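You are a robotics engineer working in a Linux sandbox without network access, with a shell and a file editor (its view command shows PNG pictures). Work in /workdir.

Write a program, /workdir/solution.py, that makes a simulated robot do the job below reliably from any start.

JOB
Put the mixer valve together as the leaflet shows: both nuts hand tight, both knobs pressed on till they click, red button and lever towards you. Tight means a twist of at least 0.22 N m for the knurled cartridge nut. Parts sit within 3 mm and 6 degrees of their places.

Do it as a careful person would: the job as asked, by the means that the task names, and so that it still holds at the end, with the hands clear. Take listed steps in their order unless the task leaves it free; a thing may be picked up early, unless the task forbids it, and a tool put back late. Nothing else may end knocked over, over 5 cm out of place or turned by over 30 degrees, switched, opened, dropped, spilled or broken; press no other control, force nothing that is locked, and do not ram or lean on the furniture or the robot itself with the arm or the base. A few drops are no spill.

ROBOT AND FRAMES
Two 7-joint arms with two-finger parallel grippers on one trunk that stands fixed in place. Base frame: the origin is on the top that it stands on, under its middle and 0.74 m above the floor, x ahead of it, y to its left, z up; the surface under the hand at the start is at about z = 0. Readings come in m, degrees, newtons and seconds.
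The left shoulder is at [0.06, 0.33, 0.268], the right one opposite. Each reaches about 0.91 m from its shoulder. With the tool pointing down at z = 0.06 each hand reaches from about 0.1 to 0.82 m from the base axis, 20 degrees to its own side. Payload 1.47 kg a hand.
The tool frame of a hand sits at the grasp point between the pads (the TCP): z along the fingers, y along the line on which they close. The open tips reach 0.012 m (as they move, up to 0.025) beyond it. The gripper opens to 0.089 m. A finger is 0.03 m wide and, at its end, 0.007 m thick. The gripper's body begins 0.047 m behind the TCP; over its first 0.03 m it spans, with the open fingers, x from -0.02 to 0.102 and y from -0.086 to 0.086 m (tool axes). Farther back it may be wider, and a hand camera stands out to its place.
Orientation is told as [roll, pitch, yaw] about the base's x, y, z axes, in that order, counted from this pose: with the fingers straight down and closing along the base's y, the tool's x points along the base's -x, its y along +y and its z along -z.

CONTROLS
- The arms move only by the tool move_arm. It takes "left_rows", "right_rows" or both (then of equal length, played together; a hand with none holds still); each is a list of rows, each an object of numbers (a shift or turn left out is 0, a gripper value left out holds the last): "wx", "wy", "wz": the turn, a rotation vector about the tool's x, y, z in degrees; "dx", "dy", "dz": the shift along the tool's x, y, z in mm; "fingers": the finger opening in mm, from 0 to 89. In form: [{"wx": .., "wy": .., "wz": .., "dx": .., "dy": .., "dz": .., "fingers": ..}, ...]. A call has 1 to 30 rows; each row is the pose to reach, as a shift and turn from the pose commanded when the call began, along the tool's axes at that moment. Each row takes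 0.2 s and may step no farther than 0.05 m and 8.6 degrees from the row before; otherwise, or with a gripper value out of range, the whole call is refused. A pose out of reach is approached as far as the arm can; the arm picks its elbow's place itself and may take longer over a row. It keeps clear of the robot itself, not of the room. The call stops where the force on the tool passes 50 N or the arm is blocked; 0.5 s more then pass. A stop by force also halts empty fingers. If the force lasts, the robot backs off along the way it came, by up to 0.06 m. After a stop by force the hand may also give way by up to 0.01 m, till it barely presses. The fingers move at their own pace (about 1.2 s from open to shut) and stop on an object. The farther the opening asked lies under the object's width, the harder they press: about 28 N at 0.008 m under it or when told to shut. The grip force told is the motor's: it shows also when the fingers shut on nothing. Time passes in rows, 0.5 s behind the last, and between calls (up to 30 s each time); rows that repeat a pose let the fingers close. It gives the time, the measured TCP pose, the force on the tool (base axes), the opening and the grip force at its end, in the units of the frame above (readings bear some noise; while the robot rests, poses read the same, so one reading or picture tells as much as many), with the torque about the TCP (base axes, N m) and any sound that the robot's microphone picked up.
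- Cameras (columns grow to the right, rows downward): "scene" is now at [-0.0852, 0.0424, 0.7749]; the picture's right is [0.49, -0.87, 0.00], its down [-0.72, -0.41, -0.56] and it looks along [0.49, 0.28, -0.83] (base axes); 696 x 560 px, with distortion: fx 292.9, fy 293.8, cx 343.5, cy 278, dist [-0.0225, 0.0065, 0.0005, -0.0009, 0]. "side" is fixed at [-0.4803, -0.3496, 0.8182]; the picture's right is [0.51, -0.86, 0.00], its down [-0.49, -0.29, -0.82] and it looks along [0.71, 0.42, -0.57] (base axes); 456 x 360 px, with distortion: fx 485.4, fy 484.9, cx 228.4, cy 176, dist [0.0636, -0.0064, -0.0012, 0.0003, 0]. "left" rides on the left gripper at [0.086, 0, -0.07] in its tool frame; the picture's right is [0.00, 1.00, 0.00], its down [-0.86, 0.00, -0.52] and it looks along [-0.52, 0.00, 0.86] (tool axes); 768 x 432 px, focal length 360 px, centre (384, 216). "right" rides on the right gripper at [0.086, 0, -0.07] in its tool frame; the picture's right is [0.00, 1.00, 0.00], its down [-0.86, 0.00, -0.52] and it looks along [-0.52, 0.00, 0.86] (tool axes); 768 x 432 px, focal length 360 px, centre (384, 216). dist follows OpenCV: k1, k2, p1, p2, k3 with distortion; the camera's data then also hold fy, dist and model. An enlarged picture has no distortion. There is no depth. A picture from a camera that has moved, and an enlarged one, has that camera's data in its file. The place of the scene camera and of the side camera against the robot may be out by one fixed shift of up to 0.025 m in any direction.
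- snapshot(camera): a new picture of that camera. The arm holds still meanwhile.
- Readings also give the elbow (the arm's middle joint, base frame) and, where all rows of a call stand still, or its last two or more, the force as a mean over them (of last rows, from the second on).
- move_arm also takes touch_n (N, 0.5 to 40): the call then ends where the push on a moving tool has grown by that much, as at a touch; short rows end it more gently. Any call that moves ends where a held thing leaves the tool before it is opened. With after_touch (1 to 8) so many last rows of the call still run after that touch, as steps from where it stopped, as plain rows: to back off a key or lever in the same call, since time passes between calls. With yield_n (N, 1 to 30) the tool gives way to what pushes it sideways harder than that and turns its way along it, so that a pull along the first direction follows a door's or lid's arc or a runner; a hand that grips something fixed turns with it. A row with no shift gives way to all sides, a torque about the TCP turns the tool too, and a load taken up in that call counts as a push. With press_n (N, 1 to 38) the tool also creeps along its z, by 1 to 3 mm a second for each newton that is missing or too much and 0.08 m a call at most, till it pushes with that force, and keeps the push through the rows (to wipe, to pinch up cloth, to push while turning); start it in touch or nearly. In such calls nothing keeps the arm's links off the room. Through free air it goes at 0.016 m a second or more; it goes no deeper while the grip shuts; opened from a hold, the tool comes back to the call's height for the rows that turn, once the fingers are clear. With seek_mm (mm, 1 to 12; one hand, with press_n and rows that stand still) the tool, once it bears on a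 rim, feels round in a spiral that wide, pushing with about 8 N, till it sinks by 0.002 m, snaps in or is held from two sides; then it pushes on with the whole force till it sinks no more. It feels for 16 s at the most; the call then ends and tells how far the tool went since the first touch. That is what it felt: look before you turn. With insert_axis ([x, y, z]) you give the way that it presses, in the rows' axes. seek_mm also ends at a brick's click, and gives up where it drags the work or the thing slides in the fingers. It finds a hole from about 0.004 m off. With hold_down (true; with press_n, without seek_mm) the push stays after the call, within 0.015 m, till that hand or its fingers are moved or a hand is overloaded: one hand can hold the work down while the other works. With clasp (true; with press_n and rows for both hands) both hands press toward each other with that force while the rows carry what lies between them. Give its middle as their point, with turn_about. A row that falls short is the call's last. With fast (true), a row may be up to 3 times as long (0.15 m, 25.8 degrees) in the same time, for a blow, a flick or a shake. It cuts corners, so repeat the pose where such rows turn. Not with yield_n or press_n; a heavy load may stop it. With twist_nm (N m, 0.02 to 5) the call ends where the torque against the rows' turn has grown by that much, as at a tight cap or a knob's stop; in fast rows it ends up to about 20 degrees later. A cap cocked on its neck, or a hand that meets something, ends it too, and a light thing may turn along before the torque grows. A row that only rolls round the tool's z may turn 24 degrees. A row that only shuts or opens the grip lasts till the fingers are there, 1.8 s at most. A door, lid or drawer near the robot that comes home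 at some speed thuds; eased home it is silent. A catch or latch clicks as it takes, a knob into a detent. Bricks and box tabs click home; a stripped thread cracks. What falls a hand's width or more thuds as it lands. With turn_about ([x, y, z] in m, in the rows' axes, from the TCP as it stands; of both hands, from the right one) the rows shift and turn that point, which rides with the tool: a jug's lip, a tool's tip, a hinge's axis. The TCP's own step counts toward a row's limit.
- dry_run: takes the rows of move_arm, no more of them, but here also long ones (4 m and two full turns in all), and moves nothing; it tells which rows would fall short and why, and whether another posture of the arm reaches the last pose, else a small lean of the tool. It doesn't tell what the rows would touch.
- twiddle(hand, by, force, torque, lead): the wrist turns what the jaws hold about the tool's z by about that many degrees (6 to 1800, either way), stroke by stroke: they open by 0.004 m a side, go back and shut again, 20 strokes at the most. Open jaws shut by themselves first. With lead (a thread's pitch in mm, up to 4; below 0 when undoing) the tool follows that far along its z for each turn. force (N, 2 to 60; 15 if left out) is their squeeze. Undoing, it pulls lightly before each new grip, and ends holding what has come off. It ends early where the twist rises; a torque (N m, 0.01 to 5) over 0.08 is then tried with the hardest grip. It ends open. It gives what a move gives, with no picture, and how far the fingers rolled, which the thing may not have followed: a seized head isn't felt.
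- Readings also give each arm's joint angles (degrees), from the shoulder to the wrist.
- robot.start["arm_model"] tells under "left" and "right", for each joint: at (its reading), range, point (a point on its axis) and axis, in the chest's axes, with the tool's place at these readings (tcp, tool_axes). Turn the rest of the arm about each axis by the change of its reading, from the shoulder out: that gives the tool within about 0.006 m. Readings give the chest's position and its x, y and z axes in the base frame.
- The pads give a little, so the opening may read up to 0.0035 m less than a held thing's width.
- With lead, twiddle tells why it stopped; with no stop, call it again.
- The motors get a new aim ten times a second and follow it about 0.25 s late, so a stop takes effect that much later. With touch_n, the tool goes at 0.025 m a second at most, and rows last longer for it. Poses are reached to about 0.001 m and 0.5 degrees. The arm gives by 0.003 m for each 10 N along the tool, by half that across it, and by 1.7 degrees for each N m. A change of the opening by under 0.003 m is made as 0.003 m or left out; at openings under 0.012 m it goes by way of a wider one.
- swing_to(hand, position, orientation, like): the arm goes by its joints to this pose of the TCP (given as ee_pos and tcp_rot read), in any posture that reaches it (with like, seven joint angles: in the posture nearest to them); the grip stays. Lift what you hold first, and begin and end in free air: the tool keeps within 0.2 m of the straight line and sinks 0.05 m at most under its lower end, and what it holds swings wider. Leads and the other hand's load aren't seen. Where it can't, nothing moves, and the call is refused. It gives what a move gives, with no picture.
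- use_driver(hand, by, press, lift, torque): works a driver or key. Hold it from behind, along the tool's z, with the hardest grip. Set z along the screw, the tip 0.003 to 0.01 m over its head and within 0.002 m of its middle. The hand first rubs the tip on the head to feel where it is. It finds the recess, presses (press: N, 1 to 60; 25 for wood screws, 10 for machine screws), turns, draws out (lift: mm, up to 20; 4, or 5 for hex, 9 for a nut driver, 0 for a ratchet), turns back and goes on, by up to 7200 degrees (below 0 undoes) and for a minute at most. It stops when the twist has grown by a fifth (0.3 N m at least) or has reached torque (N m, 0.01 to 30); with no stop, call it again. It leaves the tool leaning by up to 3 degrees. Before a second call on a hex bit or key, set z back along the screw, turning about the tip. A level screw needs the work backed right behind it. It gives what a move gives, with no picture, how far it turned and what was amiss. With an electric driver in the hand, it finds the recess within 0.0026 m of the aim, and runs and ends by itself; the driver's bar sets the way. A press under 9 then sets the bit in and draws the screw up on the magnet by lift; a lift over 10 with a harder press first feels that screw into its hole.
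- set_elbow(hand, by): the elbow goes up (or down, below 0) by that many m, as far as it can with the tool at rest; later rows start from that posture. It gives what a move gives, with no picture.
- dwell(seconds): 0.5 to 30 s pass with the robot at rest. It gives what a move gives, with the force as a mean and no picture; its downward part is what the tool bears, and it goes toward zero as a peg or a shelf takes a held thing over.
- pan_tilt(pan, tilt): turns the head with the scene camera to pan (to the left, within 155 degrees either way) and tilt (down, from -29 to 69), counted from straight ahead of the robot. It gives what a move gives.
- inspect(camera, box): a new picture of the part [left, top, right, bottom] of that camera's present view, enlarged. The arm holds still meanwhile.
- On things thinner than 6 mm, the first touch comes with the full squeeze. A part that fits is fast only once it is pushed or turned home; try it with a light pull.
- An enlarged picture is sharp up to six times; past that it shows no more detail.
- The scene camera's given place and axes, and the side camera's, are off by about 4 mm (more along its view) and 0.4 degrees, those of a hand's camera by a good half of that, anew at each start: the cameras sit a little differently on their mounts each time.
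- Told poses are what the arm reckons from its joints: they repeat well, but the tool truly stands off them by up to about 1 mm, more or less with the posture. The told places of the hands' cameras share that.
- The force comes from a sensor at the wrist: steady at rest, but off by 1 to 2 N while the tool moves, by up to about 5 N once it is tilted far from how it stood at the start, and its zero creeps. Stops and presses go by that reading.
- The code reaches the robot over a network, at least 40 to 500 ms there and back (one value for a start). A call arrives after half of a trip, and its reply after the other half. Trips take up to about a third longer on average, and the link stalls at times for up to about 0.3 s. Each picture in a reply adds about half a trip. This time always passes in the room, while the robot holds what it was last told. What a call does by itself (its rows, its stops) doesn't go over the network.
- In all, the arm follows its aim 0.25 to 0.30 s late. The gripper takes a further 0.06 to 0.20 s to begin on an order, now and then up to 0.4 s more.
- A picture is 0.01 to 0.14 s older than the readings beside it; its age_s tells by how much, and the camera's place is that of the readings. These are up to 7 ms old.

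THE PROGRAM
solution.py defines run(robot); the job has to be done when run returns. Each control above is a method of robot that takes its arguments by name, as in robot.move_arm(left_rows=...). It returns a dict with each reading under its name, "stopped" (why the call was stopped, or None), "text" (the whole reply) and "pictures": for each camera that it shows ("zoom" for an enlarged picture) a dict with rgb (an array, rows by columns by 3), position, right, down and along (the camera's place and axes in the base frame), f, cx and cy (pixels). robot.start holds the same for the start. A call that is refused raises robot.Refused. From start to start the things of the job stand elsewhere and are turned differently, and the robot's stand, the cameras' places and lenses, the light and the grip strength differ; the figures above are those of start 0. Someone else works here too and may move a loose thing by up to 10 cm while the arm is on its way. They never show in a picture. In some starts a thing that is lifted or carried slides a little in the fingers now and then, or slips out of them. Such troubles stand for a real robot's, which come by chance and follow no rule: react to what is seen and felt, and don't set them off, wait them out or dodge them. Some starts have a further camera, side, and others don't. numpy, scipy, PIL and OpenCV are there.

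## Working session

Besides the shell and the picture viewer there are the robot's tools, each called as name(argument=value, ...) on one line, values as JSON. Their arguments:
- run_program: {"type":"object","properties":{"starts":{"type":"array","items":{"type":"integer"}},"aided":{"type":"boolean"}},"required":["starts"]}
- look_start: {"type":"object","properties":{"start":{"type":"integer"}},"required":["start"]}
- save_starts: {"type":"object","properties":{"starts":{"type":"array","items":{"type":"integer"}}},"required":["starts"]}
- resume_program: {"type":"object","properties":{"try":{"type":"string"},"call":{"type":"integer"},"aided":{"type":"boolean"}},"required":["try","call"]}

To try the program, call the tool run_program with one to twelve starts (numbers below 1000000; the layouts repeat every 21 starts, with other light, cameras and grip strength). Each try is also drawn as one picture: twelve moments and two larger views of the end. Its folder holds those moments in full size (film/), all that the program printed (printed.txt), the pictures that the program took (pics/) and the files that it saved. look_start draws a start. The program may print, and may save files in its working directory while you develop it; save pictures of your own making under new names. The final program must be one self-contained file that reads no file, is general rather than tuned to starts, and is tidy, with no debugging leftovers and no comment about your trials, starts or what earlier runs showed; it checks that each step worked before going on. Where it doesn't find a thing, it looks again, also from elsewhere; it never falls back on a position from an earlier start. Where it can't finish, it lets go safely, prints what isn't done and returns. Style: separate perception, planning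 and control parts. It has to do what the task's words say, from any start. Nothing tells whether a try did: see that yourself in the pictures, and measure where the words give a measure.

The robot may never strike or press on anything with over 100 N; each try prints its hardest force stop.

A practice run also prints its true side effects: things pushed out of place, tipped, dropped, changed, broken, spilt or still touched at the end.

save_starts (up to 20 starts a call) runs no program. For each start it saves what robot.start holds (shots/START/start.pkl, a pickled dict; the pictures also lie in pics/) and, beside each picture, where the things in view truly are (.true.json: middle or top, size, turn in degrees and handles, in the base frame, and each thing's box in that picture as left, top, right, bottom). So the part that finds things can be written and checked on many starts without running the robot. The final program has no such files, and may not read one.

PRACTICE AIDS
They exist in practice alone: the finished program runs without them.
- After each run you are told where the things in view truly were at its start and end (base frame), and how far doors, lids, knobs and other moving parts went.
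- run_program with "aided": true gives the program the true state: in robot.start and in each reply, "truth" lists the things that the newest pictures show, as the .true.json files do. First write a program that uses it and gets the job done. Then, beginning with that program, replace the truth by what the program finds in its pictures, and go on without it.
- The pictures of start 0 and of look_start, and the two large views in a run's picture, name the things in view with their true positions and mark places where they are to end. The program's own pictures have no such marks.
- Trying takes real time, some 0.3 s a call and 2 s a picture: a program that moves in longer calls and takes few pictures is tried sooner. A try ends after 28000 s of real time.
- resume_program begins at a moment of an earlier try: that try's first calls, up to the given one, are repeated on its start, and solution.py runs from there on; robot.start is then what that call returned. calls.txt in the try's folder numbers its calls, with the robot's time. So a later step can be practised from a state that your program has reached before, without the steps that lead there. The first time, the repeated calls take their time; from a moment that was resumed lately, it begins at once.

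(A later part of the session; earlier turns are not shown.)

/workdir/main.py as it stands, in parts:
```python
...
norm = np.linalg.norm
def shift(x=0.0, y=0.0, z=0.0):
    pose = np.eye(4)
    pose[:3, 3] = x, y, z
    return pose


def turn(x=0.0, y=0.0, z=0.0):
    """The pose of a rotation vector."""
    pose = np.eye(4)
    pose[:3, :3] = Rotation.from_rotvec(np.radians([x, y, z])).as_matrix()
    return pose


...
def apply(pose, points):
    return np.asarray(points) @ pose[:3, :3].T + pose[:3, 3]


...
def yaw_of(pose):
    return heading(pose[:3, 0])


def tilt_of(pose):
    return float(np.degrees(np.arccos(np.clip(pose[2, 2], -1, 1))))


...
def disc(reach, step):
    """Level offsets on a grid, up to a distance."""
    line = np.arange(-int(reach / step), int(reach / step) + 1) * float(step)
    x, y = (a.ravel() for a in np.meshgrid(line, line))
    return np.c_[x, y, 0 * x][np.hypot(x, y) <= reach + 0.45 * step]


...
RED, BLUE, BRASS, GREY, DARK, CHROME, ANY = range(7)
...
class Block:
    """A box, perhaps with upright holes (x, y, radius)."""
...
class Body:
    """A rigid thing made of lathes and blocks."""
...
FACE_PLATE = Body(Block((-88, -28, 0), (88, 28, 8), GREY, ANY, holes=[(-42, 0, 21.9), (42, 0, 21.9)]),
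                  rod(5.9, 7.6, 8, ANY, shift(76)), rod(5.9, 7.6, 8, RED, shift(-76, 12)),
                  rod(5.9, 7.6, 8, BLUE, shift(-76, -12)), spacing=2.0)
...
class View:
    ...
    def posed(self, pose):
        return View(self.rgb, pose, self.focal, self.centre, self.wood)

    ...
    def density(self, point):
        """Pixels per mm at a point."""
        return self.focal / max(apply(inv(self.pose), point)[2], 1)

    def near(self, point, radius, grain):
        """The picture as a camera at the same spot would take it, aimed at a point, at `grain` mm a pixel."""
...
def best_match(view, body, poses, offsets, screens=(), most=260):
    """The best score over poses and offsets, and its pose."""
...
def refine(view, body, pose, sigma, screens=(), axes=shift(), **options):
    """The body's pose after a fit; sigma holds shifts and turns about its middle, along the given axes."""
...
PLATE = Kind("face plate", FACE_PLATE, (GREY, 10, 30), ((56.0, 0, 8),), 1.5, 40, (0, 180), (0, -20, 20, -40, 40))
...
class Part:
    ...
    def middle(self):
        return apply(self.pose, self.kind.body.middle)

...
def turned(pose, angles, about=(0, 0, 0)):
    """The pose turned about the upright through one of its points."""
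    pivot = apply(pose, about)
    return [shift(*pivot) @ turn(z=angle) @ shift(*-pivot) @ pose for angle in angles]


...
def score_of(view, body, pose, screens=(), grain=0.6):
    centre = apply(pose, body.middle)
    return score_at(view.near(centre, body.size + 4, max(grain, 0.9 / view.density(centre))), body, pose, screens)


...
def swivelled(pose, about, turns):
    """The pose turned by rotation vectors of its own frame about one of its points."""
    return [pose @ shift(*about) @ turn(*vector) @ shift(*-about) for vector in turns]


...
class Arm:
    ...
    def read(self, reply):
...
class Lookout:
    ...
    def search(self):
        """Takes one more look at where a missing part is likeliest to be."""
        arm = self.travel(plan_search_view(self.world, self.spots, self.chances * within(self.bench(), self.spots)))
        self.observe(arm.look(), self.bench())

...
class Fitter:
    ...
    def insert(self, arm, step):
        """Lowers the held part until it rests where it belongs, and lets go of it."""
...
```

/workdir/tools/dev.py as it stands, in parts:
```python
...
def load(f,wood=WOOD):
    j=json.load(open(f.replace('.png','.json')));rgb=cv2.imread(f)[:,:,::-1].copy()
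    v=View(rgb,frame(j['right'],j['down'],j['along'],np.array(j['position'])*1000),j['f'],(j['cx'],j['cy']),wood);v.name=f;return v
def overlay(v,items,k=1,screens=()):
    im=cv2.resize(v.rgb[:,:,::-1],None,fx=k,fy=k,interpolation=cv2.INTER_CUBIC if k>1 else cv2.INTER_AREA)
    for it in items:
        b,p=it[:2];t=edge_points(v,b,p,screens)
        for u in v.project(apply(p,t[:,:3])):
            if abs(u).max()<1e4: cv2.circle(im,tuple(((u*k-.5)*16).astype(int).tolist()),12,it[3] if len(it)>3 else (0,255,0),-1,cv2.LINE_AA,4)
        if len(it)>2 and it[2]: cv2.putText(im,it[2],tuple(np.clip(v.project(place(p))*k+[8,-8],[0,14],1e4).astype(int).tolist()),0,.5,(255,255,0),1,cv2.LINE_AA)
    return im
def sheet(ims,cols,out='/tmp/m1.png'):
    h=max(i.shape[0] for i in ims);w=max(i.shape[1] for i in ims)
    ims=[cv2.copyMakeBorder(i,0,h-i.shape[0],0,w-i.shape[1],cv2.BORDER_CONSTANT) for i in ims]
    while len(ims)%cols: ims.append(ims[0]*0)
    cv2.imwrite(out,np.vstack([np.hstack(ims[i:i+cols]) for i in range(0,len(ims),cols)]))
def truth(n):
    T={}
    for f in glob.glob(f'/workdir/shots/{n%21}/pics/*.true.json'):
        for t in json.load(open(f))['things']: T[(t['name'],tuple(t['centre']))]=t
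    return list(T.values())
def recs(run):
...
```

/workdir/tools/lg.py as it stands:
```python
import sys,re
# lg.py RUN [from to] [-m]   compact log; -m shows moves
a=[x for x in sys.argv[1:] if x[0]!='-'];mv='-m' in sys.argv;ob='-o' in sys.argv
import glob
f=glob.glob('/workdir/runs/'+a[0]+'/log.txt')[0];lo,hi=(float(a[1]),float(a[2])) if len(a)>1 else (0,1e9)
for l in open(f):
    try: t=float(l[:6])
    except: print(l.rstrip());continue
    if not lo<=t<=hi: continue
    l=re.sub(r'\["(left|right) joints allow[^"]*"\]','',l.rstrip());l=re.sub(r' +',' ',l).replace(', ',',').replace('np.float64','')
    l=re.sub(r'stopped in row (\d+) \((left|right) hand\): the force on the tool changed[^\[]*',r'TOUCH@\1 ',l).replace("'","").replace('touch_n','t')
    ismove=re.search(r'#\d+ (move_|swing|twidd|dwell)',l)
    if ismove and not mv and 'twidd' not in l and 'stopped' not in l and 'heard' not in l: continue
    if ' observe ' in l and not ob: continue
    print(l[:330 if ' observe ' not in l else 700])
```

run_program(starts=[267,288,309,330,248,249,250,251,252,253,254,255])

```text
start 267: the program ran to its end; ended at 773 s after 299 calls; force stops 0; side effects: none; picture: runs/034_start267/film.png
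truly, at the start (base frame, m): white thermostatic cartridge middle [0.223, 0.081, 0.031], turned 157.0 degrees; chrome sleeve middle [0.52, 0.345, 0.023], turned -179.0 degrees; blue flow cartridge middle [0.315, 0.339, 0.031], turned 67.0 degrees; chrome sleeve middle [0.343, -0.031, 0.023], turned -7.0 degrees; chrome face plate middle [0.212, 0.34, 0.013], turned 138.0 degrees; knurled cartridge nut middle [0.559, 0.215, 0.008], turned 6.0 degrees; temperature knob middle [0.692, 0.288, 0.015], turned 140.0 degrees; knurled cartridge nut middle [0.207, 0.208, 0.008], turned -10.0 degrees; lever knob middle [0.232, -0.019, 0.015], turned -85.0 degrees; leaflet middle [0.545, -0.061, 0.133], turned -138.0 degrees
truly, at the end (base frame, m): white thermostatic cartridge middle [0.426, 0.171, 0.079], turned 142.0 degrees; chrome sleeve middle [0.366, 0.111, 0.071], turned -179.0 degrees; blue flow cartridge middle [0.366, 0.111, 0.079], turned 52.0 degrees; chrome sleeve middle [0.426, 0.171, 0.071], turned 22.0 degrees; chrome face plate middle [0.396, 0.141, 0.073], turned -135.0 degrees; knurled cartridge nut middle [0.426, 0.171, 0.074], turned -27.0 degrees; temperature knob middle [0.424, 0.173, 0.109], turned -135.0 degrees; knurled cartridge nut middle [0.366, 0.112, 0.074], turned -44.0 degrees; lever knob middle [0.357, 0.121, 0.109], turned -136.0 degrees
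ss 470 down s629 fit Setback('the fingers missed the face plate')
sThe mixer valve is assembled.
t 772.4 real 1403 cpu 47

start 288: the program ran to its end; ended at 716 s after 308 calls; force stops 1, the hardest at 50 N; side effects: none; picture: runs/034_start288/film.png
truly, at the start (base frame, m): white thermostatic cartridge middle [0.223, 0.081, 0.031], turned 157.0 degrees; chrome sleeve middle [0.52, 0.345, 0.023], turned -179.0 degrees; blue flow cartridge middle [0.315, 0.339, 0.031], turned 67.0 degrees; chrome sleeve middle [0.343, -0.031, 0.023], turned -7.0 degrees; chrome face plate middle [0.212, 0.34, 0.013], turned 138.0 degrees; knurled cartridge nut middle [0.559, 0.215, 0.008], turned 6.0 degrees; temperature knob middle [0.692, 0.288, 0.015], turned 140.0 degrees; knurled cartridge nut middle [0.207, 0.208, 0.008], turned -10.0 degrees; lever knob middle [0.232, -0.019, 0.015], turned -85.0 degrees; leaflet middle [0.545, -0.061, 0.133], turned -138.0 degrees
truly, at the end (base frame, m): white thermostatic cartridge middle [0.425, 0.171, 0.079], turned 142.0 degrees; chrome sleeve middle [0.367, 0.112, 0.071], turned 91.0 degrees; blue flow cartridge middle [0.366, 0.111, 0.079], turned 52.0 degrees; chrome sleeve middle [0.426, 0.172, 0.071], turned 22.0 degrees; chrome face plate middle [0.396, 0.141, 0.073], turned -135.0 degrees; knurled cartridge nut middle [0.426, 0.171, 0.074], turned 4.0 degrees; temperature knob middle [0.424, 0.173, 0.109], turned -135.0 degrees; knurled cartridge nut middle [0.366, 0.112, 0.074], turned -43.0 degrees; lever knob middle [0.357, 0.121, 0.109], turned -136.0 degrees
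ss 421 down s569 fit Setback('the fingers missed the face plate')
589 fit Setback('the fingers missed the face plate')
sThe mixer valve is assembled.
t 715.6 real 1338 cpu 48

start 309: the program ran to its end; ended at 691 s after 296 calls; force stops 0; side effects: none; picture: runs/034_start309/film.png
truly, at the start (base frame, m): white thermostatic cartridge middle [0.223, 0.081, 0.031], turned 157.0 degrees; chrome sleeve middle [0.52, 0.345, 0.023], turned -179.0 degrees; blue flow cartridge middle [0.315, 0.339, 0.031], turned 67.0 degrees; chrome sleeve middle [0.343, -0.031, 0.023], turned -7.0 degrees; chrome face plate middle [0.212, 0.34, 0.013], turned 138.0 degrees; knurled cartridge nut middle [0.559, 0.215, 0.008], turned 6.0 degrees; temperature knob middle [0.692, 0.288, 0.015], turned 140.0 degrees; knurled cartridge nut middle [0.207, 0.208, 0.008], turned -10.0 degrees; lever knob middle [0.232, -0.019, 0.015], turned -85.0 degrees; leaflet middle [0.545, -0.061, 0.133], turned -138.0 degrees
truly, at the end (base frame, m): white thermostatic cartridge middle [0.426, 0.171, 0.079], turned 142.0 degrees; chrome sleeve middle [0.366, 0.112, 0.071], turned 166.0 degrees; blue flow cartridge middle [0.366, 0.111, 0.079], turned 38.0 degrees; chrome sleeve middle [0.426, 0.172, 0.071], turned 8.0 degrees; chrome face plate middle [0.396, 0.142, 0.073], turned -135.0 degrees; knurled cartridge nut middle [0.366, 0.112, 0.074], turned -12.0 degrees; temperature knob middle [0.424, 0.173, 0.109], turned -135.0 degrees; knurled cartridge nut middle [0.426, 0.171, 0.074], turned 17.0 degrees; lever knob middle [0.356, 0.121, 0.109], turned -134.0 degrees
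ssssss 452 down sThe mixer valve is assembled.
t 691.0 real 1270 cpu 52

start 330: the program ran to its end; ended at 708 s after 308 calls; force stops 0; side effects: none; picture: runs/034_start330/film.png
truly, at the start (base frame, m): white thermostatic cartridge middle [0.223, 0.081, 0.031], turned 157.0 degrees; chrome sleeve middle [0.52, 0.345, 0.023], turned -179.0 degrees; blue flow cartridge middle [0.315, 0.339, 0.031], turned 67.0 degrees; chrome sleeve middle [0.343, -0.031, 0.023], turned -7.0 degrees; chrome face plate middle [0.212, 0.34, 0.013], turned 138.0 degrees; knurled cartridge nut middle [0.559, 0.215, 0.008], turned 6.0 degrees; temperature knob middle [0.692, 0.288, 0.015], turned 140.0 degrees; knurled cartridge nut middle [0.207, 0.208, 0.008], turned -10.0 degrees; lever knob middle [0.232, -0.019, 0.015], turned -85.0 degrees; leaflet middle [0.545, -0.061, 0.133], turned -138.0 degrees
truly, at the end (base frame, m): white thermostatic cartridge middle [0.426, 0.171, 0.079], turned 142.0 degrees; chrome sleeve middle [0.367, 0.112, 0.071], turned 91.0 degrees; blue flow cartridge middle [0.367, 0.112, 0.079], turned 52.0 degrees; chrome sleeve middle [0.426, 0.171, 0.071], turned 7.0 degrees; chrome face plate middle [0.396, 0.141, 0.073], turned -135.0 degrees; knurled cartridge nut middle [0.366, 0.112, 0.074], turned -13.0 degrees; temperature knob middle [0.424, 0.173, 0.109], turned -134.0 degrees; knurled cartridge nut middle [0.426, 0.171, 0.074], turned 17.0 degrees; lever knob middle [0.356, 0.121, 0.109], turned -134.0 degrees
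ss 417 down s460 fit Slipped('the stop ring slipped from the fingers')
s667 fit Setback('the fingers missed the lever knob')
The mixer valve is assembled.
t 708.2 real 1305 cpu 45

start 248: the program ran to its end; ended at 634 s after 284 calls; force stops 0; side effects: none; picture: runs/034_start248/film.png
truly, at the start (base frame, m): white thermostatic cartridge middle [0.108, -0.136, 0.031], turned 18.0 degrees; chrome sleeve middle [0.42, 0.292, 0.023], turned 45.0 degrees; blue flow cartridge middle [0.37, 0.265, 0.031], turned -76.0 degrees; chrome sleeve middle [0.3, 0.003, 0.023], turned 144.0 degrees; red stop ring middle [0.441, 0.143, 0.005], turned 122.0 degrees; chrome face plate middle [0.173, 0.197, 0.012], turned 53.0 degrees; knurled cartridge nut middle [0.108, -0.037, 0.008], turned 179.0 degrees; temperature knob middle [0.531, 0.276, 0.015], turned -90.0 degrees; knurled cartridge nut middle [0.222, -0.204, 0.008], turned 175.0 degrees; lever knob middle [-0.042, 0.087, 0.015], turned -38.0 degrees; leaflet middle [0.486, -0.051, 0.133], turned -127.0 degrees
truly, at the end (base frame, m): white thermostatic cartridge middle [0.284, 0.101, 0.079], turned 78.0 degrees; chrome sleeve middle [0.225, 0.041, 0.071], turned -15.0 degrees; blue flow cartridge middle [0.225, 0.041, 0.079], turned -136.0 degrees; chrome sleeve middle [0.283, 0.101, 0.071], turned 159.0 degrees; red stop ring middle [0.285, 0.101, 0.086], turned 137.0 degrees; chrome face plate middle [0.254, 0.071, 0.073], turned -135.0 degrees; knurled cartridge nut middle [0.284, 0.1, 0.074], turned 133.0 degrees; temperature knob middle [0.282, 0.102, 0.109], turned -134.0 degrees; knurled cartridge nut middle [0.225, 0.041, 0.074], turned 173.0 degrees; lever knob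 middle [0.215, 0.05, 0.109], turned -134.0 degrees; leaflet middle [0.486, -0.051, 0.133], turned -127.0 degrees
 105 down  580 down The mixer valve is assembled.
t 633.5 real 1180 cpu 42

start 249: the program ran to its end; ended at 670 s after 302 calls; force stops 0; side effects: none; picture: runs/034_start249/film.png
truly, at the start (base frame, m): white thermostatic cartridge middle [0.261, 0.185, 0.031], turned 0.0 degrees; chrome sleeve middle [0.535, 0.351, 0.023], turned 122.0 degrees; blue flow cartridge middle [0.323, 0.031, 0.031], turned 159.0 degrees; chrome sleeve middle [0.078, 0.208, 0.023], turned 70.0 degrees; red stop ring middle [0.236, 0.297, 0.005], turned 130.0 degrees; chrome face plate middle [0.388, 0.339, 0.005], turned -23.0 degrees; knurled cartridge nut middle [0.62, 0.335, 0.008], turned 80.0 degrees; temperature knob middle [0.444, 0.138, 0.015], turned 167.0 degrees; knurled cartridge nut middle [0.107, -0.146, 0.008], turned 53.0 degrees; lever knob middle [0.127, -0.014, 0.015], turned 114.0 degrees; leaflet middle [0.498, -0.058, 0.133], turned -141.0 degrees
truly, at the end (base frame, m): white thermostatic cartridge middle [0.355, 0.171, 0.079], turned -15.0 degrees; chrome sleeve middle [0.296, 0.112, 0.071], turned 121.0 degrees; blue flow cartridge middle [0.296, 0.111, 0.079], turned 173.0 degrees; chrome sleeve middle [0.356, 0.172, 0.071], turned -51.0 degrees; red stop ring middle [0.355, 0.171, 0.086], turned 115.0 degrees; chrome face plate middle [0.326, 0.141, 0.073], turned -135.0 degrees; knurled cartridge nut middle [0.355, 0.171, 0.074], turned -48.0 degrees; temperature knob middle [0.353, 0.173, 0.109], turned -137.0 degrees; knurled cartridge nut middle [0.296, 0.112, 0.074], turned 64.0 degrees;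 lever knob middle [0.286, 0.122, 0.109], turned -137.0 degrees; leaflet middle [0.498, -0.058, 0.133], turned -141.0 degrees
 399 down ss 610 down The mixer valve is assembled.
t 669.6 real 1280 cpu 55

start 250: the program ran to its end; ended at 580 s after 252 calls; force stops 0; side effects: none; picture: runs/034_start250/film.png
truly, at the start (base frame, m): white thermostatic cartridge middle [0.339, 0.179, 0.031], turned 165.0 degrees; chrome sleeve middle [0.538, 0.277, 0.023], turned 38.0 degrees; blue flow cartridge middle [0.47, 0.113, 0.031], turned -160.0 degrees; chrome sleeve middle [0.119, 0.012, 0.023], turned 55.0 degrees; red stop ring middle [0.453, 0.332, 0.005], turned -180.0 degrees; chrome face plate middle [0.204, 0.068, 0.005], turned 116.0 degrees; knurled cartridge nut middle [0.616, 0.367, 0.008], turned -36.0 degrees; temperature knob middle [0.395, 0.374, 0.015], turned -147.0 degrees; knurled cartridge nut middle [0.209, 0.239, 0.008], turned -133.0 degrees; lever knob middle [0.289, -0.16, 0.015], turned -122.0 degrees; leaflet middle [0.634, 0.038, 0.133], turned -133.0 degrees
truly, at the end (base frame, m): white thermostatic cartridge middle [0.426, 0.171, 0.079], turned 150.0 degrees; chrome sleeve middle [0.366, 0.112, 0.071], turned -8.0 degrees; blue flow cartridge middle [0.366, 0.112, 0.079], turned -145.0 degrees; chrome sleeve middle [0.426, 0.172, 0.071], turned 101.0 degrees; red stop ring middle [0.426, 0.171, 0.086], turned 90.0 degrees; chrome face plate middle [0.397, 0.142, 0.073], turned -135.0 degrees; knurled cartridge nut middle [0.366, 0.112, 0.074], turned -129.0 degrees; temperature knob middle [0.424, 0.173, 0.109], turned -136.0 degrees; knurled cartridge nut middle [0.426, 0.171, 0.074], turned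 -92.0 degrees; lever knob middle [0.357, 0.121, 0.109], turned -134.0 degrees
sssThe mixer valve is assembled.
t 579.9 real 1047 cpu 32

start 251: the program ran to its end; ended at 653 s after 253 calls; force stops 0; side effects: none; picture: runs/034_start251/film.png
truly, at the start (base frame, m): white thermostatic cartridge middle [0.266, 0.052, 0.031], turned -79.0 degrees; chrome sleeve middle [0.464, 0.346, 0.023], turned 42.0 degrees; blue flow cartridge middle [0.542, 0.143, 0.031], turned 47.0 degrees; chrome sleeve middle [0.41, 0.028, 0.023], turned 155.0 degrees; red stop ring middle [0.337, 0.192, 0.005], turned 76.0 degrees; chrome face plate middle [0.258, 0.277, 0.011], turned 86.0 degrees; knurled cartridge nut middle [0.624, 0.402, 0.008], turned 47.0 degrees; temperature knob middle [0.515, 0.436, 0.015], turned -38.0 degrees; knurled cartridge nut middle [0.301, -0.041, 0.008], turned -14.0 degrees; lever knob middle [0.129, 0.121, 0.015], turned 33.0 degrees; leaflet middle [0.565, -0.043, 0.133], turned -141.0 degrees
truly, at the end (base frame, m): white thermostatic cartridge middle [0.426, 0.171, 0.079], turned -79.0 degrees; chrome sleeve middle [0.366, 0.112, 0.071], turned -62.0 degrees; blue flow cartridge middle [0.367, 0.112, 0.079], turned 63.0 degrees; chrome sleeve middle [0.426, 0.171, 0.071], turned 156.0 degrees; red stop ring middle [0.426, 0.172, 0.086], turned 61.0 degrees; chrome face plate middle [0.395, 0.142, 0.073], turned -135.0 degrees; knurled cartridge nut middle [0.366, 0.112, 0.074], turned -32.0 degrees; temperature knob middle [0.424, 0.173, 0.109], turned -135.0 degrees; knurled cartridge nut middle [0.426, 0.171, 0.074], turned -32.0 degrees; lever knob middle [0.357, 0.121, 0.109], turned -136.0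 degrees
The mixer valve is assembled.
t 653.1 real 1168 cpu 29

start 252: the program ran to its end; ended at 591 s after 264 calls; force stops 0; side effects: none; picture: runs/034_start252/film.png
truly, at the start (base frame, m): white thermostatic cartridge middle [0.178, -0.085, 0.031], turned 144.0 degrees; chrome sleeve middle [0.485, 0.102, 0.023], turned -135.0 degrees; blue flow cartridge middle [0.705, 0.399, 0.031], turned 117.0 degrees; chrome sleeve middle [0.241, -0.106, 0.023], turned -159.0 degrees; red stop ring middle [0.605, 0.391, 0.005], turned -111.0 degrees; chrome face plate middle [0.355, 0.444, 0.005], turned -26.0 degrees; knurled cartridge nut middle [0.545, 0.307, 0.008], turned -95.0 degrees; temperature knob middle [0.51, 0.475, 0.015], turned 154.0 degrees; knurled cartridge nut middle [0.134, 0.019, 0.008], turned 37.0 degrees; lever knob middle [0.237, 0.354, 0.015], turned -168.0 degrees; leaflet middle [0.563, -0.05, 0.133], turned -127.0 degrees
truly, at the end (base frame, m): white thermostatic cartridge middle [0.426, 0.171, 0.079], turned -171.0 degrees; chrome sleeve middle [0.366, 0.112, 0.071], turned -91.0 degrees; blue flow cartridge middle [0.367, 0.112, 0.079], turned 86.0 degrees; chrome sleeve middle [0.426, 0.171, 0.071], turned -114.0 degrees; red stop ring middle [0.426, 0.171, 0.086], turned -111.0 degrees; chrome face plate middle [0.396, 0.141, 0.073], turned -135.0 degrees; knurled cartridge nut middle [0.426, 0.171, 0.074], turned -143.0 degrees; temperature knob middle [0.424, 0.173, 0.109], turned -135.0 degrees; knurled cartridge nut middle [0.366, 0.112, 0.074], turned 34.0 degrees; lever knob middle [0.357, 0.121, 0.109], turned -134.0 degrees
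sssThe mixer valve is assembled.
t 591.0 real 1140 cpu 36

start 253: the program ran to its end; ended at 601 s after 275 calls; force stops 0; side effects: none; picture: runs/034_start253/film.png
truly, at the start (base frame, m): white thermostatic cartridge middle [0.469, -0.523, 0.031], turned 147.0 degrees; chrome sleeve middle [0.166, -0.073, 0.023], turned -110.0 degrees; blue flow cartridge middle [0.034, -0.072, 0.031], turned -73.0 degrees; chrome sleeve middle [0.656, -0.38, 0.023], turned 143.0 degrees; red stop ring middle [0.321, 0.199, 0.005], turned -31.0 degrees; chrome face plate middle [0.205, -0.367, 0.005], turned -151.0 degrees; knurled cartridge nut middle [0.337, -0.039, 0.008], turned 8.0 degrees; temperature knob middle [0.092, -0.152, 0.015], turned 144.0 degrees; knurled cartridge nut middle [0.361, -0.348, 0.008], turned -97.0 degrees; lever knob middle [0.531, -0.339, 0.015], turned -75.0 degrees; leaflet middle [0.523, 0.001, 0.133], turned -49.0 degrees
truly, at the end (base frame, m): white thermostatic cartridge middle [0.324, -0.14, 0.079], turned -168.0 degrees; chrome sleeve middle [0.323, -0.14, 0.071], turned -155.0 degrees; blue flow cartridge middle [0.383, -0.199, 0.079], turned 57.0 degrees; chrome sleeve middle [0.383, -0.199, 0.071], turned 143.0 degrees; red stop ring middle [0.324, -0.14, 0.086], turned -61.0 degrees; chrome face plate middle [0.353, -0.17, 0.073], turned -45.0 degrees; knurled cartridge nut middle [0.324, -0.14, 0.074], turned -54.0 degrees; temperature knob middle [0.322, -0.142, 0.109], turned -46.0 degrees; knurled cartridge nut middle [0.383, -0.199, 0.074], turned -86.0 degrees; lever knob middle [0.374, -0.209, 0.109], turned -44.0 degrees
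 90 down sThe mixer valve is assembled.
t 600.5 real 1106 cpu 40

start 254: the program ran to its end; ended at 665 s after 253 calls; force stops 0; side effects: none; picture: runs/034_start254/film.png
truly, at the start (base frame, m): white thermostatic cartridge middle [0.443, 0.079, 0.031], turned -45.0 degrees; chrome sleeve middle [0.365, 0.336, 0.023], turned 27.0 degrees; blue flow cartridge middle [0.575, 0.209, 0.031], turned -122.0 degrees; chrome sleeve middle [0.217, 0.02, 0.023], turned -15.0 degrees; red stop ring middle [0.138, 0.1, 0.005], turned 35.0 degrees; chrome face plate middle [0.224, 0.328, 0.005], turned -57.0 degrees; knurled cartridge nut middle [0.603, 0.275, 0.008], turned -178.0 degrees; temperature knob middle [0.527, 0.321, 0.015], turned -107.0 degrees; knurled cartridge nut middle [0.408, 0.268, 0.008], turned 157.0 degrees; lever knob middle [0.256, 0.126, 0.015], turned 82.0 degrees; leaflet middle [0.561, -0.05, 0.133], turned -143.0 degrees
truly, at the end (base frame, m): white thermostatic cartridge middle [0.426, 0.171, 0.079], turned -29.0 degrees; chrome sleeve middle [0.426, 0.171, 0.071], turned 43.0 degrees; blue flow cartridge middle [0.367, 0.112, 0.079], turned -137.0 degrees; chrome sleeve middle [0.366, 0.112, 0.071], turned 31.0 degrees; red stop ring middle [0.426, 0.172, 0.086], turned 5.0 degrees; chrome face plate middle [0.395, 0.141, 0.073], turned -135.0 degrees; knurled cartridge nut middle [0.426, 0.171, 0.074], turned -116.0 degrees; temperature knob middle [0.424, 0.173, 0.109], turned -134.0 degrees; knurled cartridge nut middle [0.366, 0.112, 0.074], turned 98.0 degrees; lever knob middle [0.357, 0.121, 0.109], turned -134.0 degrees
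The mixer valve is assembled.
t 664.5 real 1218 cpu 32

start 255: the program ran to its end; ended at 621 s after 270 calls; force stops 0; side effects: none; picture: runs/034_start255/film.png
truly, at the start (base frame, m): white thermostatic cartridge middle [0.268, -0.041, 0.031], turned -121.0 degrees; chrome sleeve middle [0.651, 0.284, 0.023], turned -125.0 degrees; blue flow cartridge middle [0.534, 0.505, 0.031], turned -17.0 degrees; chrome sleeve middle [0.254, -0.126, 0.023], turned -19.0 degrees; red stop ring middle [0.36, 0.458, 0.005], turned 32.0 degrees; chrome face plate middle [0.155, 0.221, 0.005], turned 70.0 degrees; knurled cartridge nut middle [0.535, 0.305, 0.008], turned 80.0 degrees; temperature knob middle [0.34, 0.214, 0.015], turned -10.0 degrees; knurled cartridge nut middle [0.256, 0.34, 0.008], turned 95.0 degrees; lever knob middle [0.081, 0.08, 0.015], turned 163.0 degrees; leaflet middle [0.528, 0.022, 0.133], turned -133.0 degrees
truly, at the end (base frame, m): white thermostatic cartridge middle [0.426, 0.171, 0.079], turned -76.0 degrees; chrome sleeve middle [0.426, 0.171, 0.071], turned 145.0 degrees; blue flow cartridge middle [0.366, 0.111, 0.079], turned -77.0 degrees; chrome sleeve middle [0.367, 0.112, 0.071], turned 25.0 degrees; red stop ring middle [0.426, 0.171, 0.086], turned 48.0 degrees; chrome face plate middle [0.397, 0.142, 0.073], turned -135.0 degrees; knurled cartridge nut middle [0.366, 0.112, 0.074], turned 47.0 degrees; temperature knob middle [0.424, 0.173, 0.109], turned -134.0 degrees; knurled cartridge nut middle [0.426, 0.171, 0.074], turned 61.0 degrees; lever knob middle [0.357, 0.121, 0.109], turned -136.0 degrees
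 565 down The mixer valve is assembled.
t 620.7 real 1128 cpu 36
```

```bash
cd /workdir; python3 tools/lg.py 034_start288 545 625 -m | grep -v " fallen " | cut -c1-250 | head -50; grep -n "force on the tool\|passed\|50" runs/034_start288/calls.txt | grep -i "stop\|force" | cut -c1-300 | head -5
```

```text
 546.2 #215 move_ l (1,{fingers: 51.3}) -> [365.8,111.1,98.8] [0.3,-0.2,44.9] q [35,-5,1,146,0,39,-99] F [-0.4,0.2,0.5] Mz 0.0 w 51.2
 548.6 #216 move_ l (8,{dx: -0.3,dy: 0.5,dz: -86.6}) -> [365.0,111.6,185.8] [0.2,-0.2,44.9] q [35,-15,1,140,0,55,-100] F [-0.5,0.3,0.5] Mz -0.01 w 51.2
 548.6 #217 on seat sleeve 0.91 [ 0.25 0.07 0.92 -0.3 0.44 0. ]
 548.6 #217 === STEP face plate
 548.6 #217 plan_grasp 0.1s (left,22.0,detours 0,[233.7,-133.9,23.1],lean 0,[69,24,0,123,0,33,-65])
 550.6 #218 move_ l (1,{fingers: 69.0}) -> [365.1,111.6,185.4] [0.3,-0.2,44.9] q [35,-15,1,140,0,55,-100] F [-0.5,0.2,0.4] Mz -0.01 w 69.2
 552.5 #219 swing l -> [215.7,-151.7,113.0] [0.1,-0.2,45.1] q [73,15,-1,118,0,47,-63] dq 1 F [-0.7,0.4,0.4] Mz 0.0 w 69.2
 552.5 #221 refind face plate 0.77 [231.2,-134.0,4.8] y-134.6 t9.1 was face plate 0.71 [233.4,-133.0,0.0] y-134.6 t0.0
 552.5 #221 refind face plate 0.77 [231.2,-134.0,4.8] y-134.6 t9.1 was face plate 1.00 [233.7,-133.9,0.0] y-134.8 t0.0
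 552.5 #221 plan_grasp 0.3s (left,10.39,detours 0,[233.9,-136.5,27.6],lean 9,[68,28,0,113,5,47,-70])
 556.5 #222 move_ l (1,{fingers: 69.0}) -> [216.3,-151.9,113.3] [0.0,-0.1,45.0] q [73,15,-1,118,0,47,-63] F [-0.6,0.3,0.3] Mz 0.0 w 69.2
 559.2 #223 move_ l (2,{dx: -23.5,dy: -8.7,dz: 41.3,wx: -9.1,wy: 0.3,wz: -0.4}) {t: 4.0} -> [238.5,-141.0,72.2] [9.2,0.3,45.5] q [68,24,0,111,5,54,-70] F [-1.2,0.1,0.4] Mz -0.01 w 69.2
 562.4 #224 move_ l (12,{dx: -0.2,dy: -0.8,dz: 45.1,wx: 0.1,wy: -0.1,wz: 0.1}) {t: 4.0} -> [233.7,-136.4,27.7] [9.2,0.3,45.5] q [68,28,1,113,5,47,-70] F [-0.9,0.0,0.3] Mz 0.0 w 69.2
 564.4 #225 move_ l (1,{fingers: 0.0}) -> [236.2,-139.5,33.3] [8.9,0.2,45.6] q [68,28,0,113,5,48,-70] F [-0.2,-0.7,4.5] Mz -0.03 w 0.0 stopped in row 1 (left hand): the held thing left the tool; the commanded pose is now the measured one
 567.2 #226 move_ l (1,{fingers: 69.0}) -> [236.3,-138.6,33.3] [8.8,0.2,45.6] q [68,28,0,113,5,48,-70] F [-1.0,-0.3,0.1] Mz -0.02 w 69.2
 569.2 #227 move_ l (6,{dx: 0.2,dy: 1.8,dz: -83.9,wx: -0.3,wz: 0.2}) -> [243.5,-146.9,114.3] [9.3,0.1,45.6] q [66,21,1,107,4,60,-69] F [-1.0,0.1,-0.1] Mz -0.01 w 69.2
 569.2 #228 EXC in fit Setback(the fingers missed the face plate)
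 569.2 #228 plan_grasp 0.1s (left,52.44,detours 0,[262.6,-106.4,23.1],lean 0,[65,22,0,126,0,32,-69])
 572.0 #229 move_ l (1,{fingers: 69.0}) -> [243.5,-147.0,114.0] [9.3,0.1,45.6] q [66,21,1,107,4,60,-69] F [-0.9,-0.1,0.2] Mz -0.01 w 69.2
 573.4 #230 swing l -> [217.3,-153.4,114.1] [-0.3,-0.1,46.1] q [71,15,2,118,-1,47,-61] dq 2 F [-0.7,0.7,0.8] Mz -0.01 w 69.2
 573.4 #232 refind face plate 0.79 [234.5,-136.7,4.6] y-134.0 t8.4 was face plate 0.62 [232.8,-138.2,4.7] y-133.9 t9.2
 573.4 #232 refind face plate 0.73 [235.6,-135.5,0.0] y-133.9 t0.0 was face plate 0.67 [234.8,-135.2,0.0] y-134.0 t0.0
 573.4 #232 plan_grasp 0.3s (left,45.0,detours 0,[204.4,-163.0,27.7],lean 8,[74,23,0,126,-10,24,-51])
 577.4 #233 move_ l (1,{fingers: 69.0}) -> [217.3,-153.2,113.6] [-0.3,-0.1,46.1] q [70,15,2,118,-1,47,-61] F [-0.6,0.3,0.3] Mz 0.0 w 69.2
 580.0 #234 move_ l (2,{dx: 15.8,dy: 9.3,dz: 41.4,wx: 8.1,wy: 0.4}) {t: 4.0} -> [200.3,-157.5,72.0] [-8.1,0.6,46.1] q [77,16,-2,127,-6,30,-54] F [-0.1,0.5,0.5] Mz -0.01 w 69.2
 583.2 #235 move_ l (12,{dx: 0.6,dy: -0.5,dz: 44.9,wx: 0.3,wy: -0.3,wz: 0.1}) {t: 4.0} -> [204.0,-163.4,27.2] [-8.2,0.2,46.1] q [77,24,-2,125,-8,24,-52] F [-0.3,0.8,0.5] Mz -0.02 w 69.2
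 584.8 #236 move_ l (1,{fingers: 0.0}) -> [204.0,-163.7,28.9] [-8.4,0.3,46.1] q [77,23,-2,126,-8,24,-52] F [0.0,0.8,0.5] Mz 0.0 w 12.4 stopped in row 1 (left hand): the force on the tool passed its limit at 50 N (the readings are from after the [stop
 586.6 #237 move_ l (1,{fingers: 69.0}) -> [203.9,-164.0,29.3] [-8.4,0.4,46.1] q [77,23,-2,126,-8,24,-52] F [-0.1,0.7,0.5] Mz -0.03 w 68.3 [stops so far: 1,the hardest at 50 N]
 588.6 #238 move_ l (6,{dx: -1.0,dy: 0.6,dz: -88.4,wy: -0.1,wz: 0.1}) -> [194.9,-153.2,117.0] [-8.5,0.4,46.1] q [76,10,0,126,-7,36,-53] F [-0.2,0.5,0.6] Mz -0.02 w 68.3 [stops so far: 1,the hardest at 50 N]
 588.6 #239 EXC in fit Setback(the fingers missed the face plate)
 588.6 #239 plan_search 0.1s (left,-0.69,detours 0,[270.1,-33.9,260.0],lean 0,[60,-11,0,123,0,68,45])
 593.2 #240 swing l -> [270.6,-33.6,260.2] [0.1,-0.1,165.2] q [59,-10,0,123,0,68,45] dq 1 F [-0.7,0.3,0.3] Mz 0.0 w 68.3 [stops so far: 1,the hardest at 50 N]
 593.2 #241 plan_grasp 0.1s (left,75.79,detours 0,[266.5,-136.9,31.8],lean 0,[66,25,0,119,0,36,113])
 596.0 #242 move_ l (1,{fingers: 69.0}) -> [270.3,-33.7,260.1] [0.0,-0.1,165.0] q [59,-10,0,123,0,68,45] F [-0.6,0.1,0.4] Mz 0.0 w 68.3 [stops so far: 1,the hardest at 50 N]
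 598.5 #243 swing l -> [270.3,-133.6,121.4] [0.0,-0.2,-133.0] q [62,15,4,117,-1,48,113] dq 4 F [-0.6,0.4,0.4] Mz -0.01 w 68.3 [stops so far: 1,the hardest at 50 N]
 598.5 #245 refind face plate 0.89 [250.8,-151.5,0.0] y-133.1 t0.0 was face plate 0.65 [251.6,-151.0,0.0] y-133.2 t0.0
 598.5 #245 plan_grasp 0.1s (left,62.45,detours 0,[264.4,-136.9,23.1],lean 0,[66,26,0,120,0,34,113])
 601.9 #246 move_ l (1,{fingers: 69.0}) -> [270.4,-133.6,122.4] [0.0,-0.2,-132.9] q [62,15,4,117,-1,48,113] F [-0.5,0.4,0.6] Mz 0.0 w 68.3 [stops so far: 1,the hardest at 50 N]
 604.9 #247 move_ l (3,{dx: -6.2,dy: -2.1,dz: 54.3,wy: 0.2,wz: 0.2}) {t: 4.0} -> [264.3,-136.2,67.5] [0.0,0.3,-132.9] q [66,20,1,119,-1,41,114] F [-0.6,0.2,0.8] Mz 0.0 w 68.3 [stops so far: 1,the hardest at 50 N]
 608.1 #248 move_ l (12,{dx: -0.6,dy: 0.6,dz: 44.4,wy: -0.3,wz: 0.2}) {t: 4.0} -> [263.7,-136.9,23.7] [-0.1,-0.1,-132.9] q [65,26,1,119,0,35,114] F [-0.7,0.2,0.5] Mz 0.0 w 68.3 [stops so far: 1,the hardest at 50 N]
 610.2 #249 move_ l (1,{fingers: 0.0}) -> [263.9,-137.2,23.7] [-0.1,-0.1,-132.9] q [65,26,1,119,0,35,114] F [-0.5,0.2,0.8] Mz 0.0 w 55.9 [stops so far: 1,the hardest at 50 N]
 612.2 #250 move_ l (6,{dx: 0.5,dz: -89.4,wx: -0.1,wy: 0.1,wz: 0.2}) -> [265.0,-136.5,112.2] [-0.1,0.0,-133.5] q [65,16,1,117,0,47,113] F [-0.6,0.4,-1.2] Mz -0.01 w 55.9 [stops so far: 1,the hardest at 50 N]
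 615.1 #251 swing l -> [356.2,32.4,219.2] [0.0,0.1,-153.3] q [43,-9,2,128,0,61,72] dq 2 F [-0.8,0.1,-0.8] Mz 0.0 w 55.9 [stops so far: 1,the hardest at 50 N]
 616.4 #252 swing l -> [409.0,155.3,158.7] [-0.2,-0.1,-134.8] q [26,-10,0,139,0,50,72] dq 0 F [-0.7,0.2,-0.7] Mz -0.01 w 55.9 [stops so far: 1,the hardest at 50 N]
 616.4 #253 in hand 0.2s face plate 0.65 change [-0.08 -0.02 0.08] [ 0.14 -0.07 -0.28] hold [-19.42 -0.01 23.81]
 618.3 #254 move_ l (2,{dx: 0.1,dy: 0.5,dz: 11.9,wx: -0.2,wy: 0.1,wz: 0.3}) -> [409.0,154.1,147.1] [0.1,-0.2,-135.3] q [26,-9,0,141,0,48,71] F [-0.7,0.2,-1.0] Mz 0.0 w 55.9 [stops so far: 1,the hardest at 50 N]
 621.1 #255 move_ l (6,{dx: 1.1,dy: -0.4,dz: 27.3,wx: 0.1,wy: 0.2,wz: -0.2}) {t: 4.0} -> [410.5,156.1,119.6] [0.1,0.1,-135.0] q [26,-5,0,142,0,43,71] F [-0.8,0.2,-0.8] Mz 0.0 w 55.9 [stops so far: 1,the hardest at 50 N]
```

```bash
cd /workdir; cat > /tmp/pl.py <<'EOF'
import sys;sys.path.insert(0,'/workdir/tools')
from dev import *
R=recs('034_start288')
rs=[r for r in R if r['tag']=='refind' and r['kind']=='face plate' and r['n'] in (221,232)]
ims=[]
for r in rs[::2]:
    v=r['view'];print(r['file'],r['score'],v.eye)
    flat=shift(233.7,-133.9,0)@turn(z=-134.8)
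    ims+=[overlay(v,[(FACE_PLATE,r['pose'],'fit')]),cv2.cvtColor(v.rgb,cv2.COLOR_RGB2BGR)]
sheet(ims,2)
EOF
python3 /tmp/pl.py
```

```text
/workdir/runs/034_start288/pics/256_zoom.png 0.7677958168268857 [ 153.91 -213.76  184.45]
/workdir/runs/034_start288/pics/268_zoom.png 0.793405026109225 [ 156.33 -216.09  185.7 ]
```

View /tmp/m1.png

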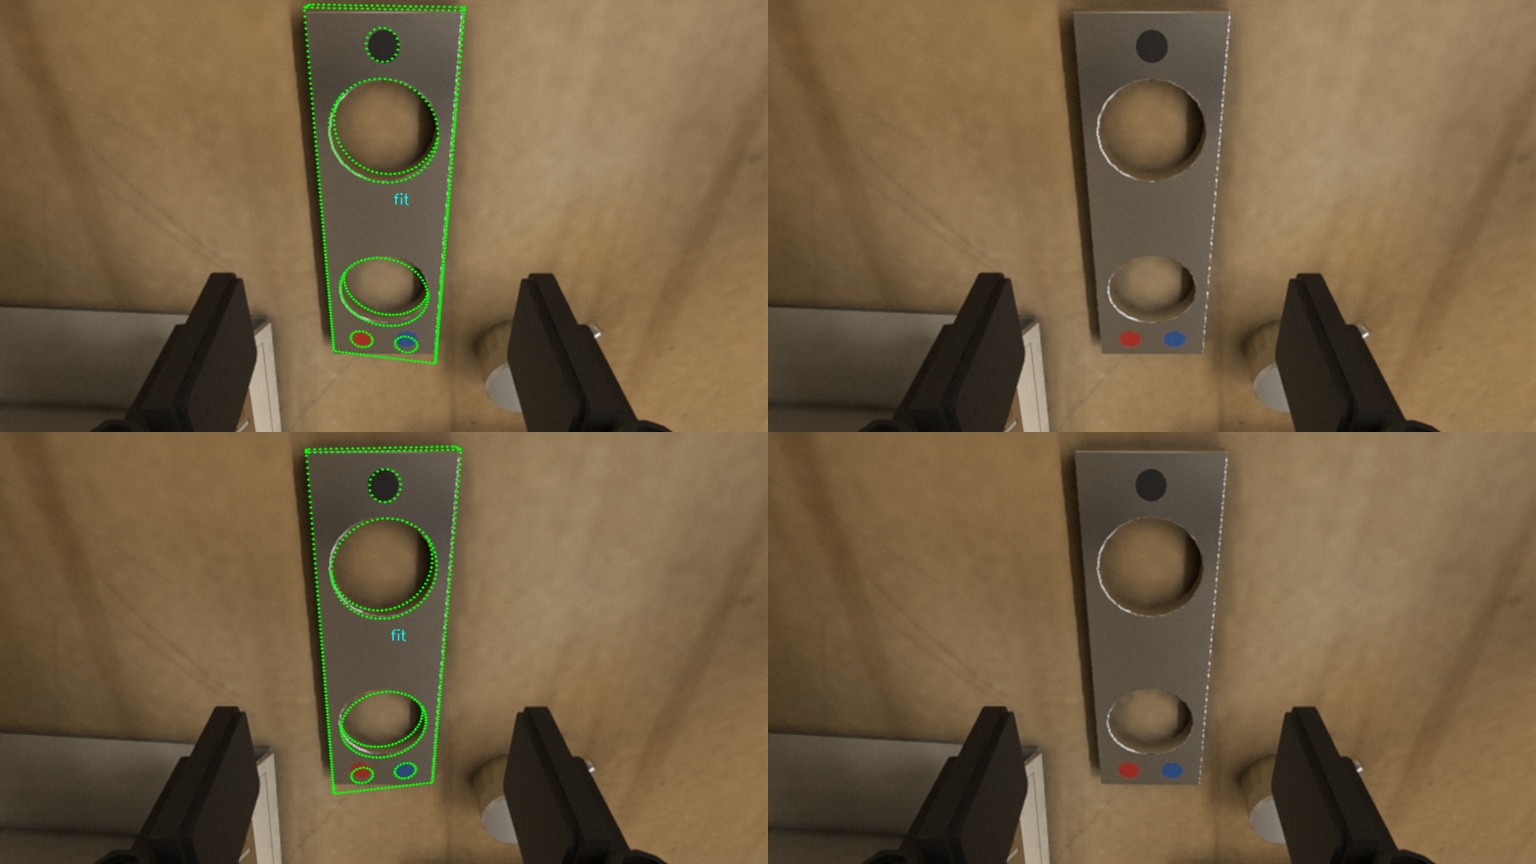

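```bash
cd /workdir; cat > /tmp/pl2.py <<'EOF'
import sys;sys.path.insert(0,'/workdir/tools')
from dev import *
import re
print([t for t in truth(14) if 'plate' in t['name']][0])
out=[]
for d in sorted(glob.glob('/workdir/runs/0*_start*')):
    run=os.path.basename(d)
    if int(run[:3])<24 or not os.path.exists(d+'/rec.pkl'): continue
    try: R=recs(run)
    except Exception as e: continue
    log=open(d+'/log.txt').read()
    seen=set()
    for r in R:
        if r['tag']=='refind' and r['kind']=='face plate' and r['view'] is not None and r['n'] not in seen:
            seen.add(r['n'])
            m=re.search(r'#%d TRUE (.*)'%r['n'],log)
            out.append(dict(run=run,n=r['n'],file=r['file'],wood=r['wood'],camera=r['camera'],start=r['start'],pose=r['pose'],score=r['score'],true=m[1] if m else None))
pickle.dump(out,open('/tmp/plates.pkl','wb'));print(len(out),sum(o['true'] is not None for o in out))
print([o['true'] for o in out if o['true']][:3])
EOF
python3 /tmp/pl2.py
```

```text
{'name': 'chrome face plate', 'centre': [0.205, 0.174, 0.011], 'size': [0.176, 0.056, 0.009], 'yaw': -71.0, 'tilt': 14, 'foot_top_z': [0.0, 0.022]}
292 140
['[([0.355, 0.444, 0.005], 0, -26.0)]', '[([0.403, 0.573, 0.005], 0, -15.0)]', '[([0.255, 0.17, 0.017], 0, -90.0)]']
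```

```bash
cd /workdir; cat > /tmp/pl3.py <<'EOF'
import sys;sys.path.insert(0,'/workdir/tools')
from dev import *
from multiprocessing import Pool
D=pickle.load(open('/tmp/plates.pkl','rb'))
def tru(o):
    mid=apply(o['pose'],FACE_PLATE.middle)
    if o['true']:
        t=eval(o['true'])
        if not t: return None
        c=np.array(t[0][0])*1000
        return (c[2]-.5,t[0][1]) if norm(c[:2]-mid[:2])<15 else None
    n=int(o['run'].split('start')[1])
    T=[t for t in truth(n) if 'plate' in t['name']]
    if T and norm(np.array(T[0]['centre'][:2])*1000-mid[:2])<9: return T[0]['centre'][2]*1000-.5,T[0].get('tilt',0)
    if 'plate slipped' in open('/workdir/runs/'+o['run']+'/log.txt').read(): return None
    return (4.5,0)
FACE=Body(Block((-88, -28, 7.9), (88, 28, 8), GREY, ANY, holes=[(-42, 0, 21.9), (42, 0, 21.9)]),*FACE_PLATE.pieces[1:],spacing=2.0)
def cands(o):
    t=tru(o)
    if t is None or o['score']<.5: return None
    view=load(o['file'],o['wood']).posed(o['camera']);plate=Part(PLATE,o['start'])
    close = view.near(plate.middle, 130, max(1.2, 0.9 / view.density(plate.middle)))
    sight = (view.eye - plate.middle) / (view.eye - plate.middle)[2]
    starts = [shift(*plate.middle + (height - plate.middle[2]) * sight) @ turn(z=yaw_of(plate.pose)) @ turn(*tilt)
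              @ shift(*-FACE_PLATE.middle)
              for height, *tilt in ((4, 0, 0), (15, 0, 0), (11, 0, 5), (11, 0, -5), (11, 13, 0), (11, -13, 0))]
    face_up = min(swivelled(plate.pose, FACE_PLATE.middle, ((0, 0, 0), (180, 0, 0))), key=tilt_of)
    if plate.middle[2] > 16 or tilt_of(face_up) > 6: starts.append(face_up)
    fits=[]
    for start in starts:
        leans = tilt_of(start) > 1 or start is face_up
        _, pose = best_match(close, FACE_PLATE, turned(start, (-3, 0, 3), FACE_PLATE.middle), disc(7, 1.5), most=130)
        sigma = (3, 3, 3, 4, 2, 2) if leans else (3, 3, 1 + 2 * (start[2, 3] > 1), 0, 0, 2)
        pose = refine(view, FACE_PLATE, pose, sigma, axes=pose, windows=(4, 3, 2, 1.2, 0.8, 0.6))
        p2 = refine(view, FACE, pose, sigma, axes=pose, windows=(4,3, 2, 1.2, 0.8, 0.6))
        row=[]
        for p in (pose,p2):
            f=Part(PLATE,p);row.append((f.middle[2],tilt_of(p),f.bottom,score_of(view,FACE_PLATE,p),score_of(view,FACE,p),leans))
        fits.append(row)
    return o['run'],o['n'],t,np.array(fits,float)
if __name__=='__main__':
    with Pool(2) as p: res=[r for r in p.map(cands,D) if r]
    pickle.dump(res,open('/tmp/plc.pkl','wb'));print(len(res))
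EOF
cat > /tmp/pl4.py <<'EOF'
import pickle,numpy as np
res=pickle.load(open('/tmp/plc.pkl','rb'))
def ev(name,which,w,pen=0.02,show=False):
    bad=[]
    for run,n,t,F in res:
        f=np.vstack([F[:,k] for k in which])
        s=w*f[:,3]+(1-w)*f[:,4]-f[:,5]*(pen+0.04*(abs(f[:,2])>2.5)+.1*(f[:,0]<8))
        b=f[s.argmax()];tt=min(t[1],180-t[1])
        if abs(b[1]-tt)>4 or abs(b[0]-t[0])>3: bad.append((run,n,t,b[:2].round(1).tolist()))
    print(name,which,w,pen,len(bad),'of',len(res))
    if show:
        for b in bad: print('    ',b)
import sys
for which in ((0,),(1,),(0,1)):
    for w in (1,.5,0):
        for pen in (0.02,0.05): ev('',which,w,pen,show=(which,w,pen)==((0,),1,.02))
EOF
time python3 /tmp/pl3.py; python3 /tmp/pl4.py
```

```text
multiprocessing.pool.RemoteTraceback: 
"""
Traceback (most recent call last):
  File "/tmp/pl3.py", line 19, in cands
    t=tru(o)
  File "/tmp/pl3.py", line 8, in tru
    t=eval(o['true'])
  File "<string>", line 1
    face plate [([0.29, 0.33, 0.012], 5, -56.0)]
         ^^^^^
SyntaxError: invalid syntax
"""

The above exception was the direct cause of the following exception:

Traceback (most recent call last):
  File "/tmp/pl3.py", line 42, in <module>
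    with Pool(2) as p: res=[r for r in p.map(cands,D) if r]
                                       ~~~~~^^^^^^^^^
  File "<string>", line 1
    face plate [([0.29, 0.33, 0.012], 5, -56.0)]
         ^^^^^
SyntaxError: invalid syntax

real	2m12.454s
user	4m19.381s
sys	0m1.078s
Traceback (most recent call last):
  File "/tmp/pl4.py", line 2, in <module>
    res=pickle.load(open('/tmp/plc.pkl','rb'))
                    ~~~~^^^^^^^^^^^^^^^^^^^^^
FileNotFoundError: [Errno 2] No such file or directory: '/tmp/plc.pkl'
```

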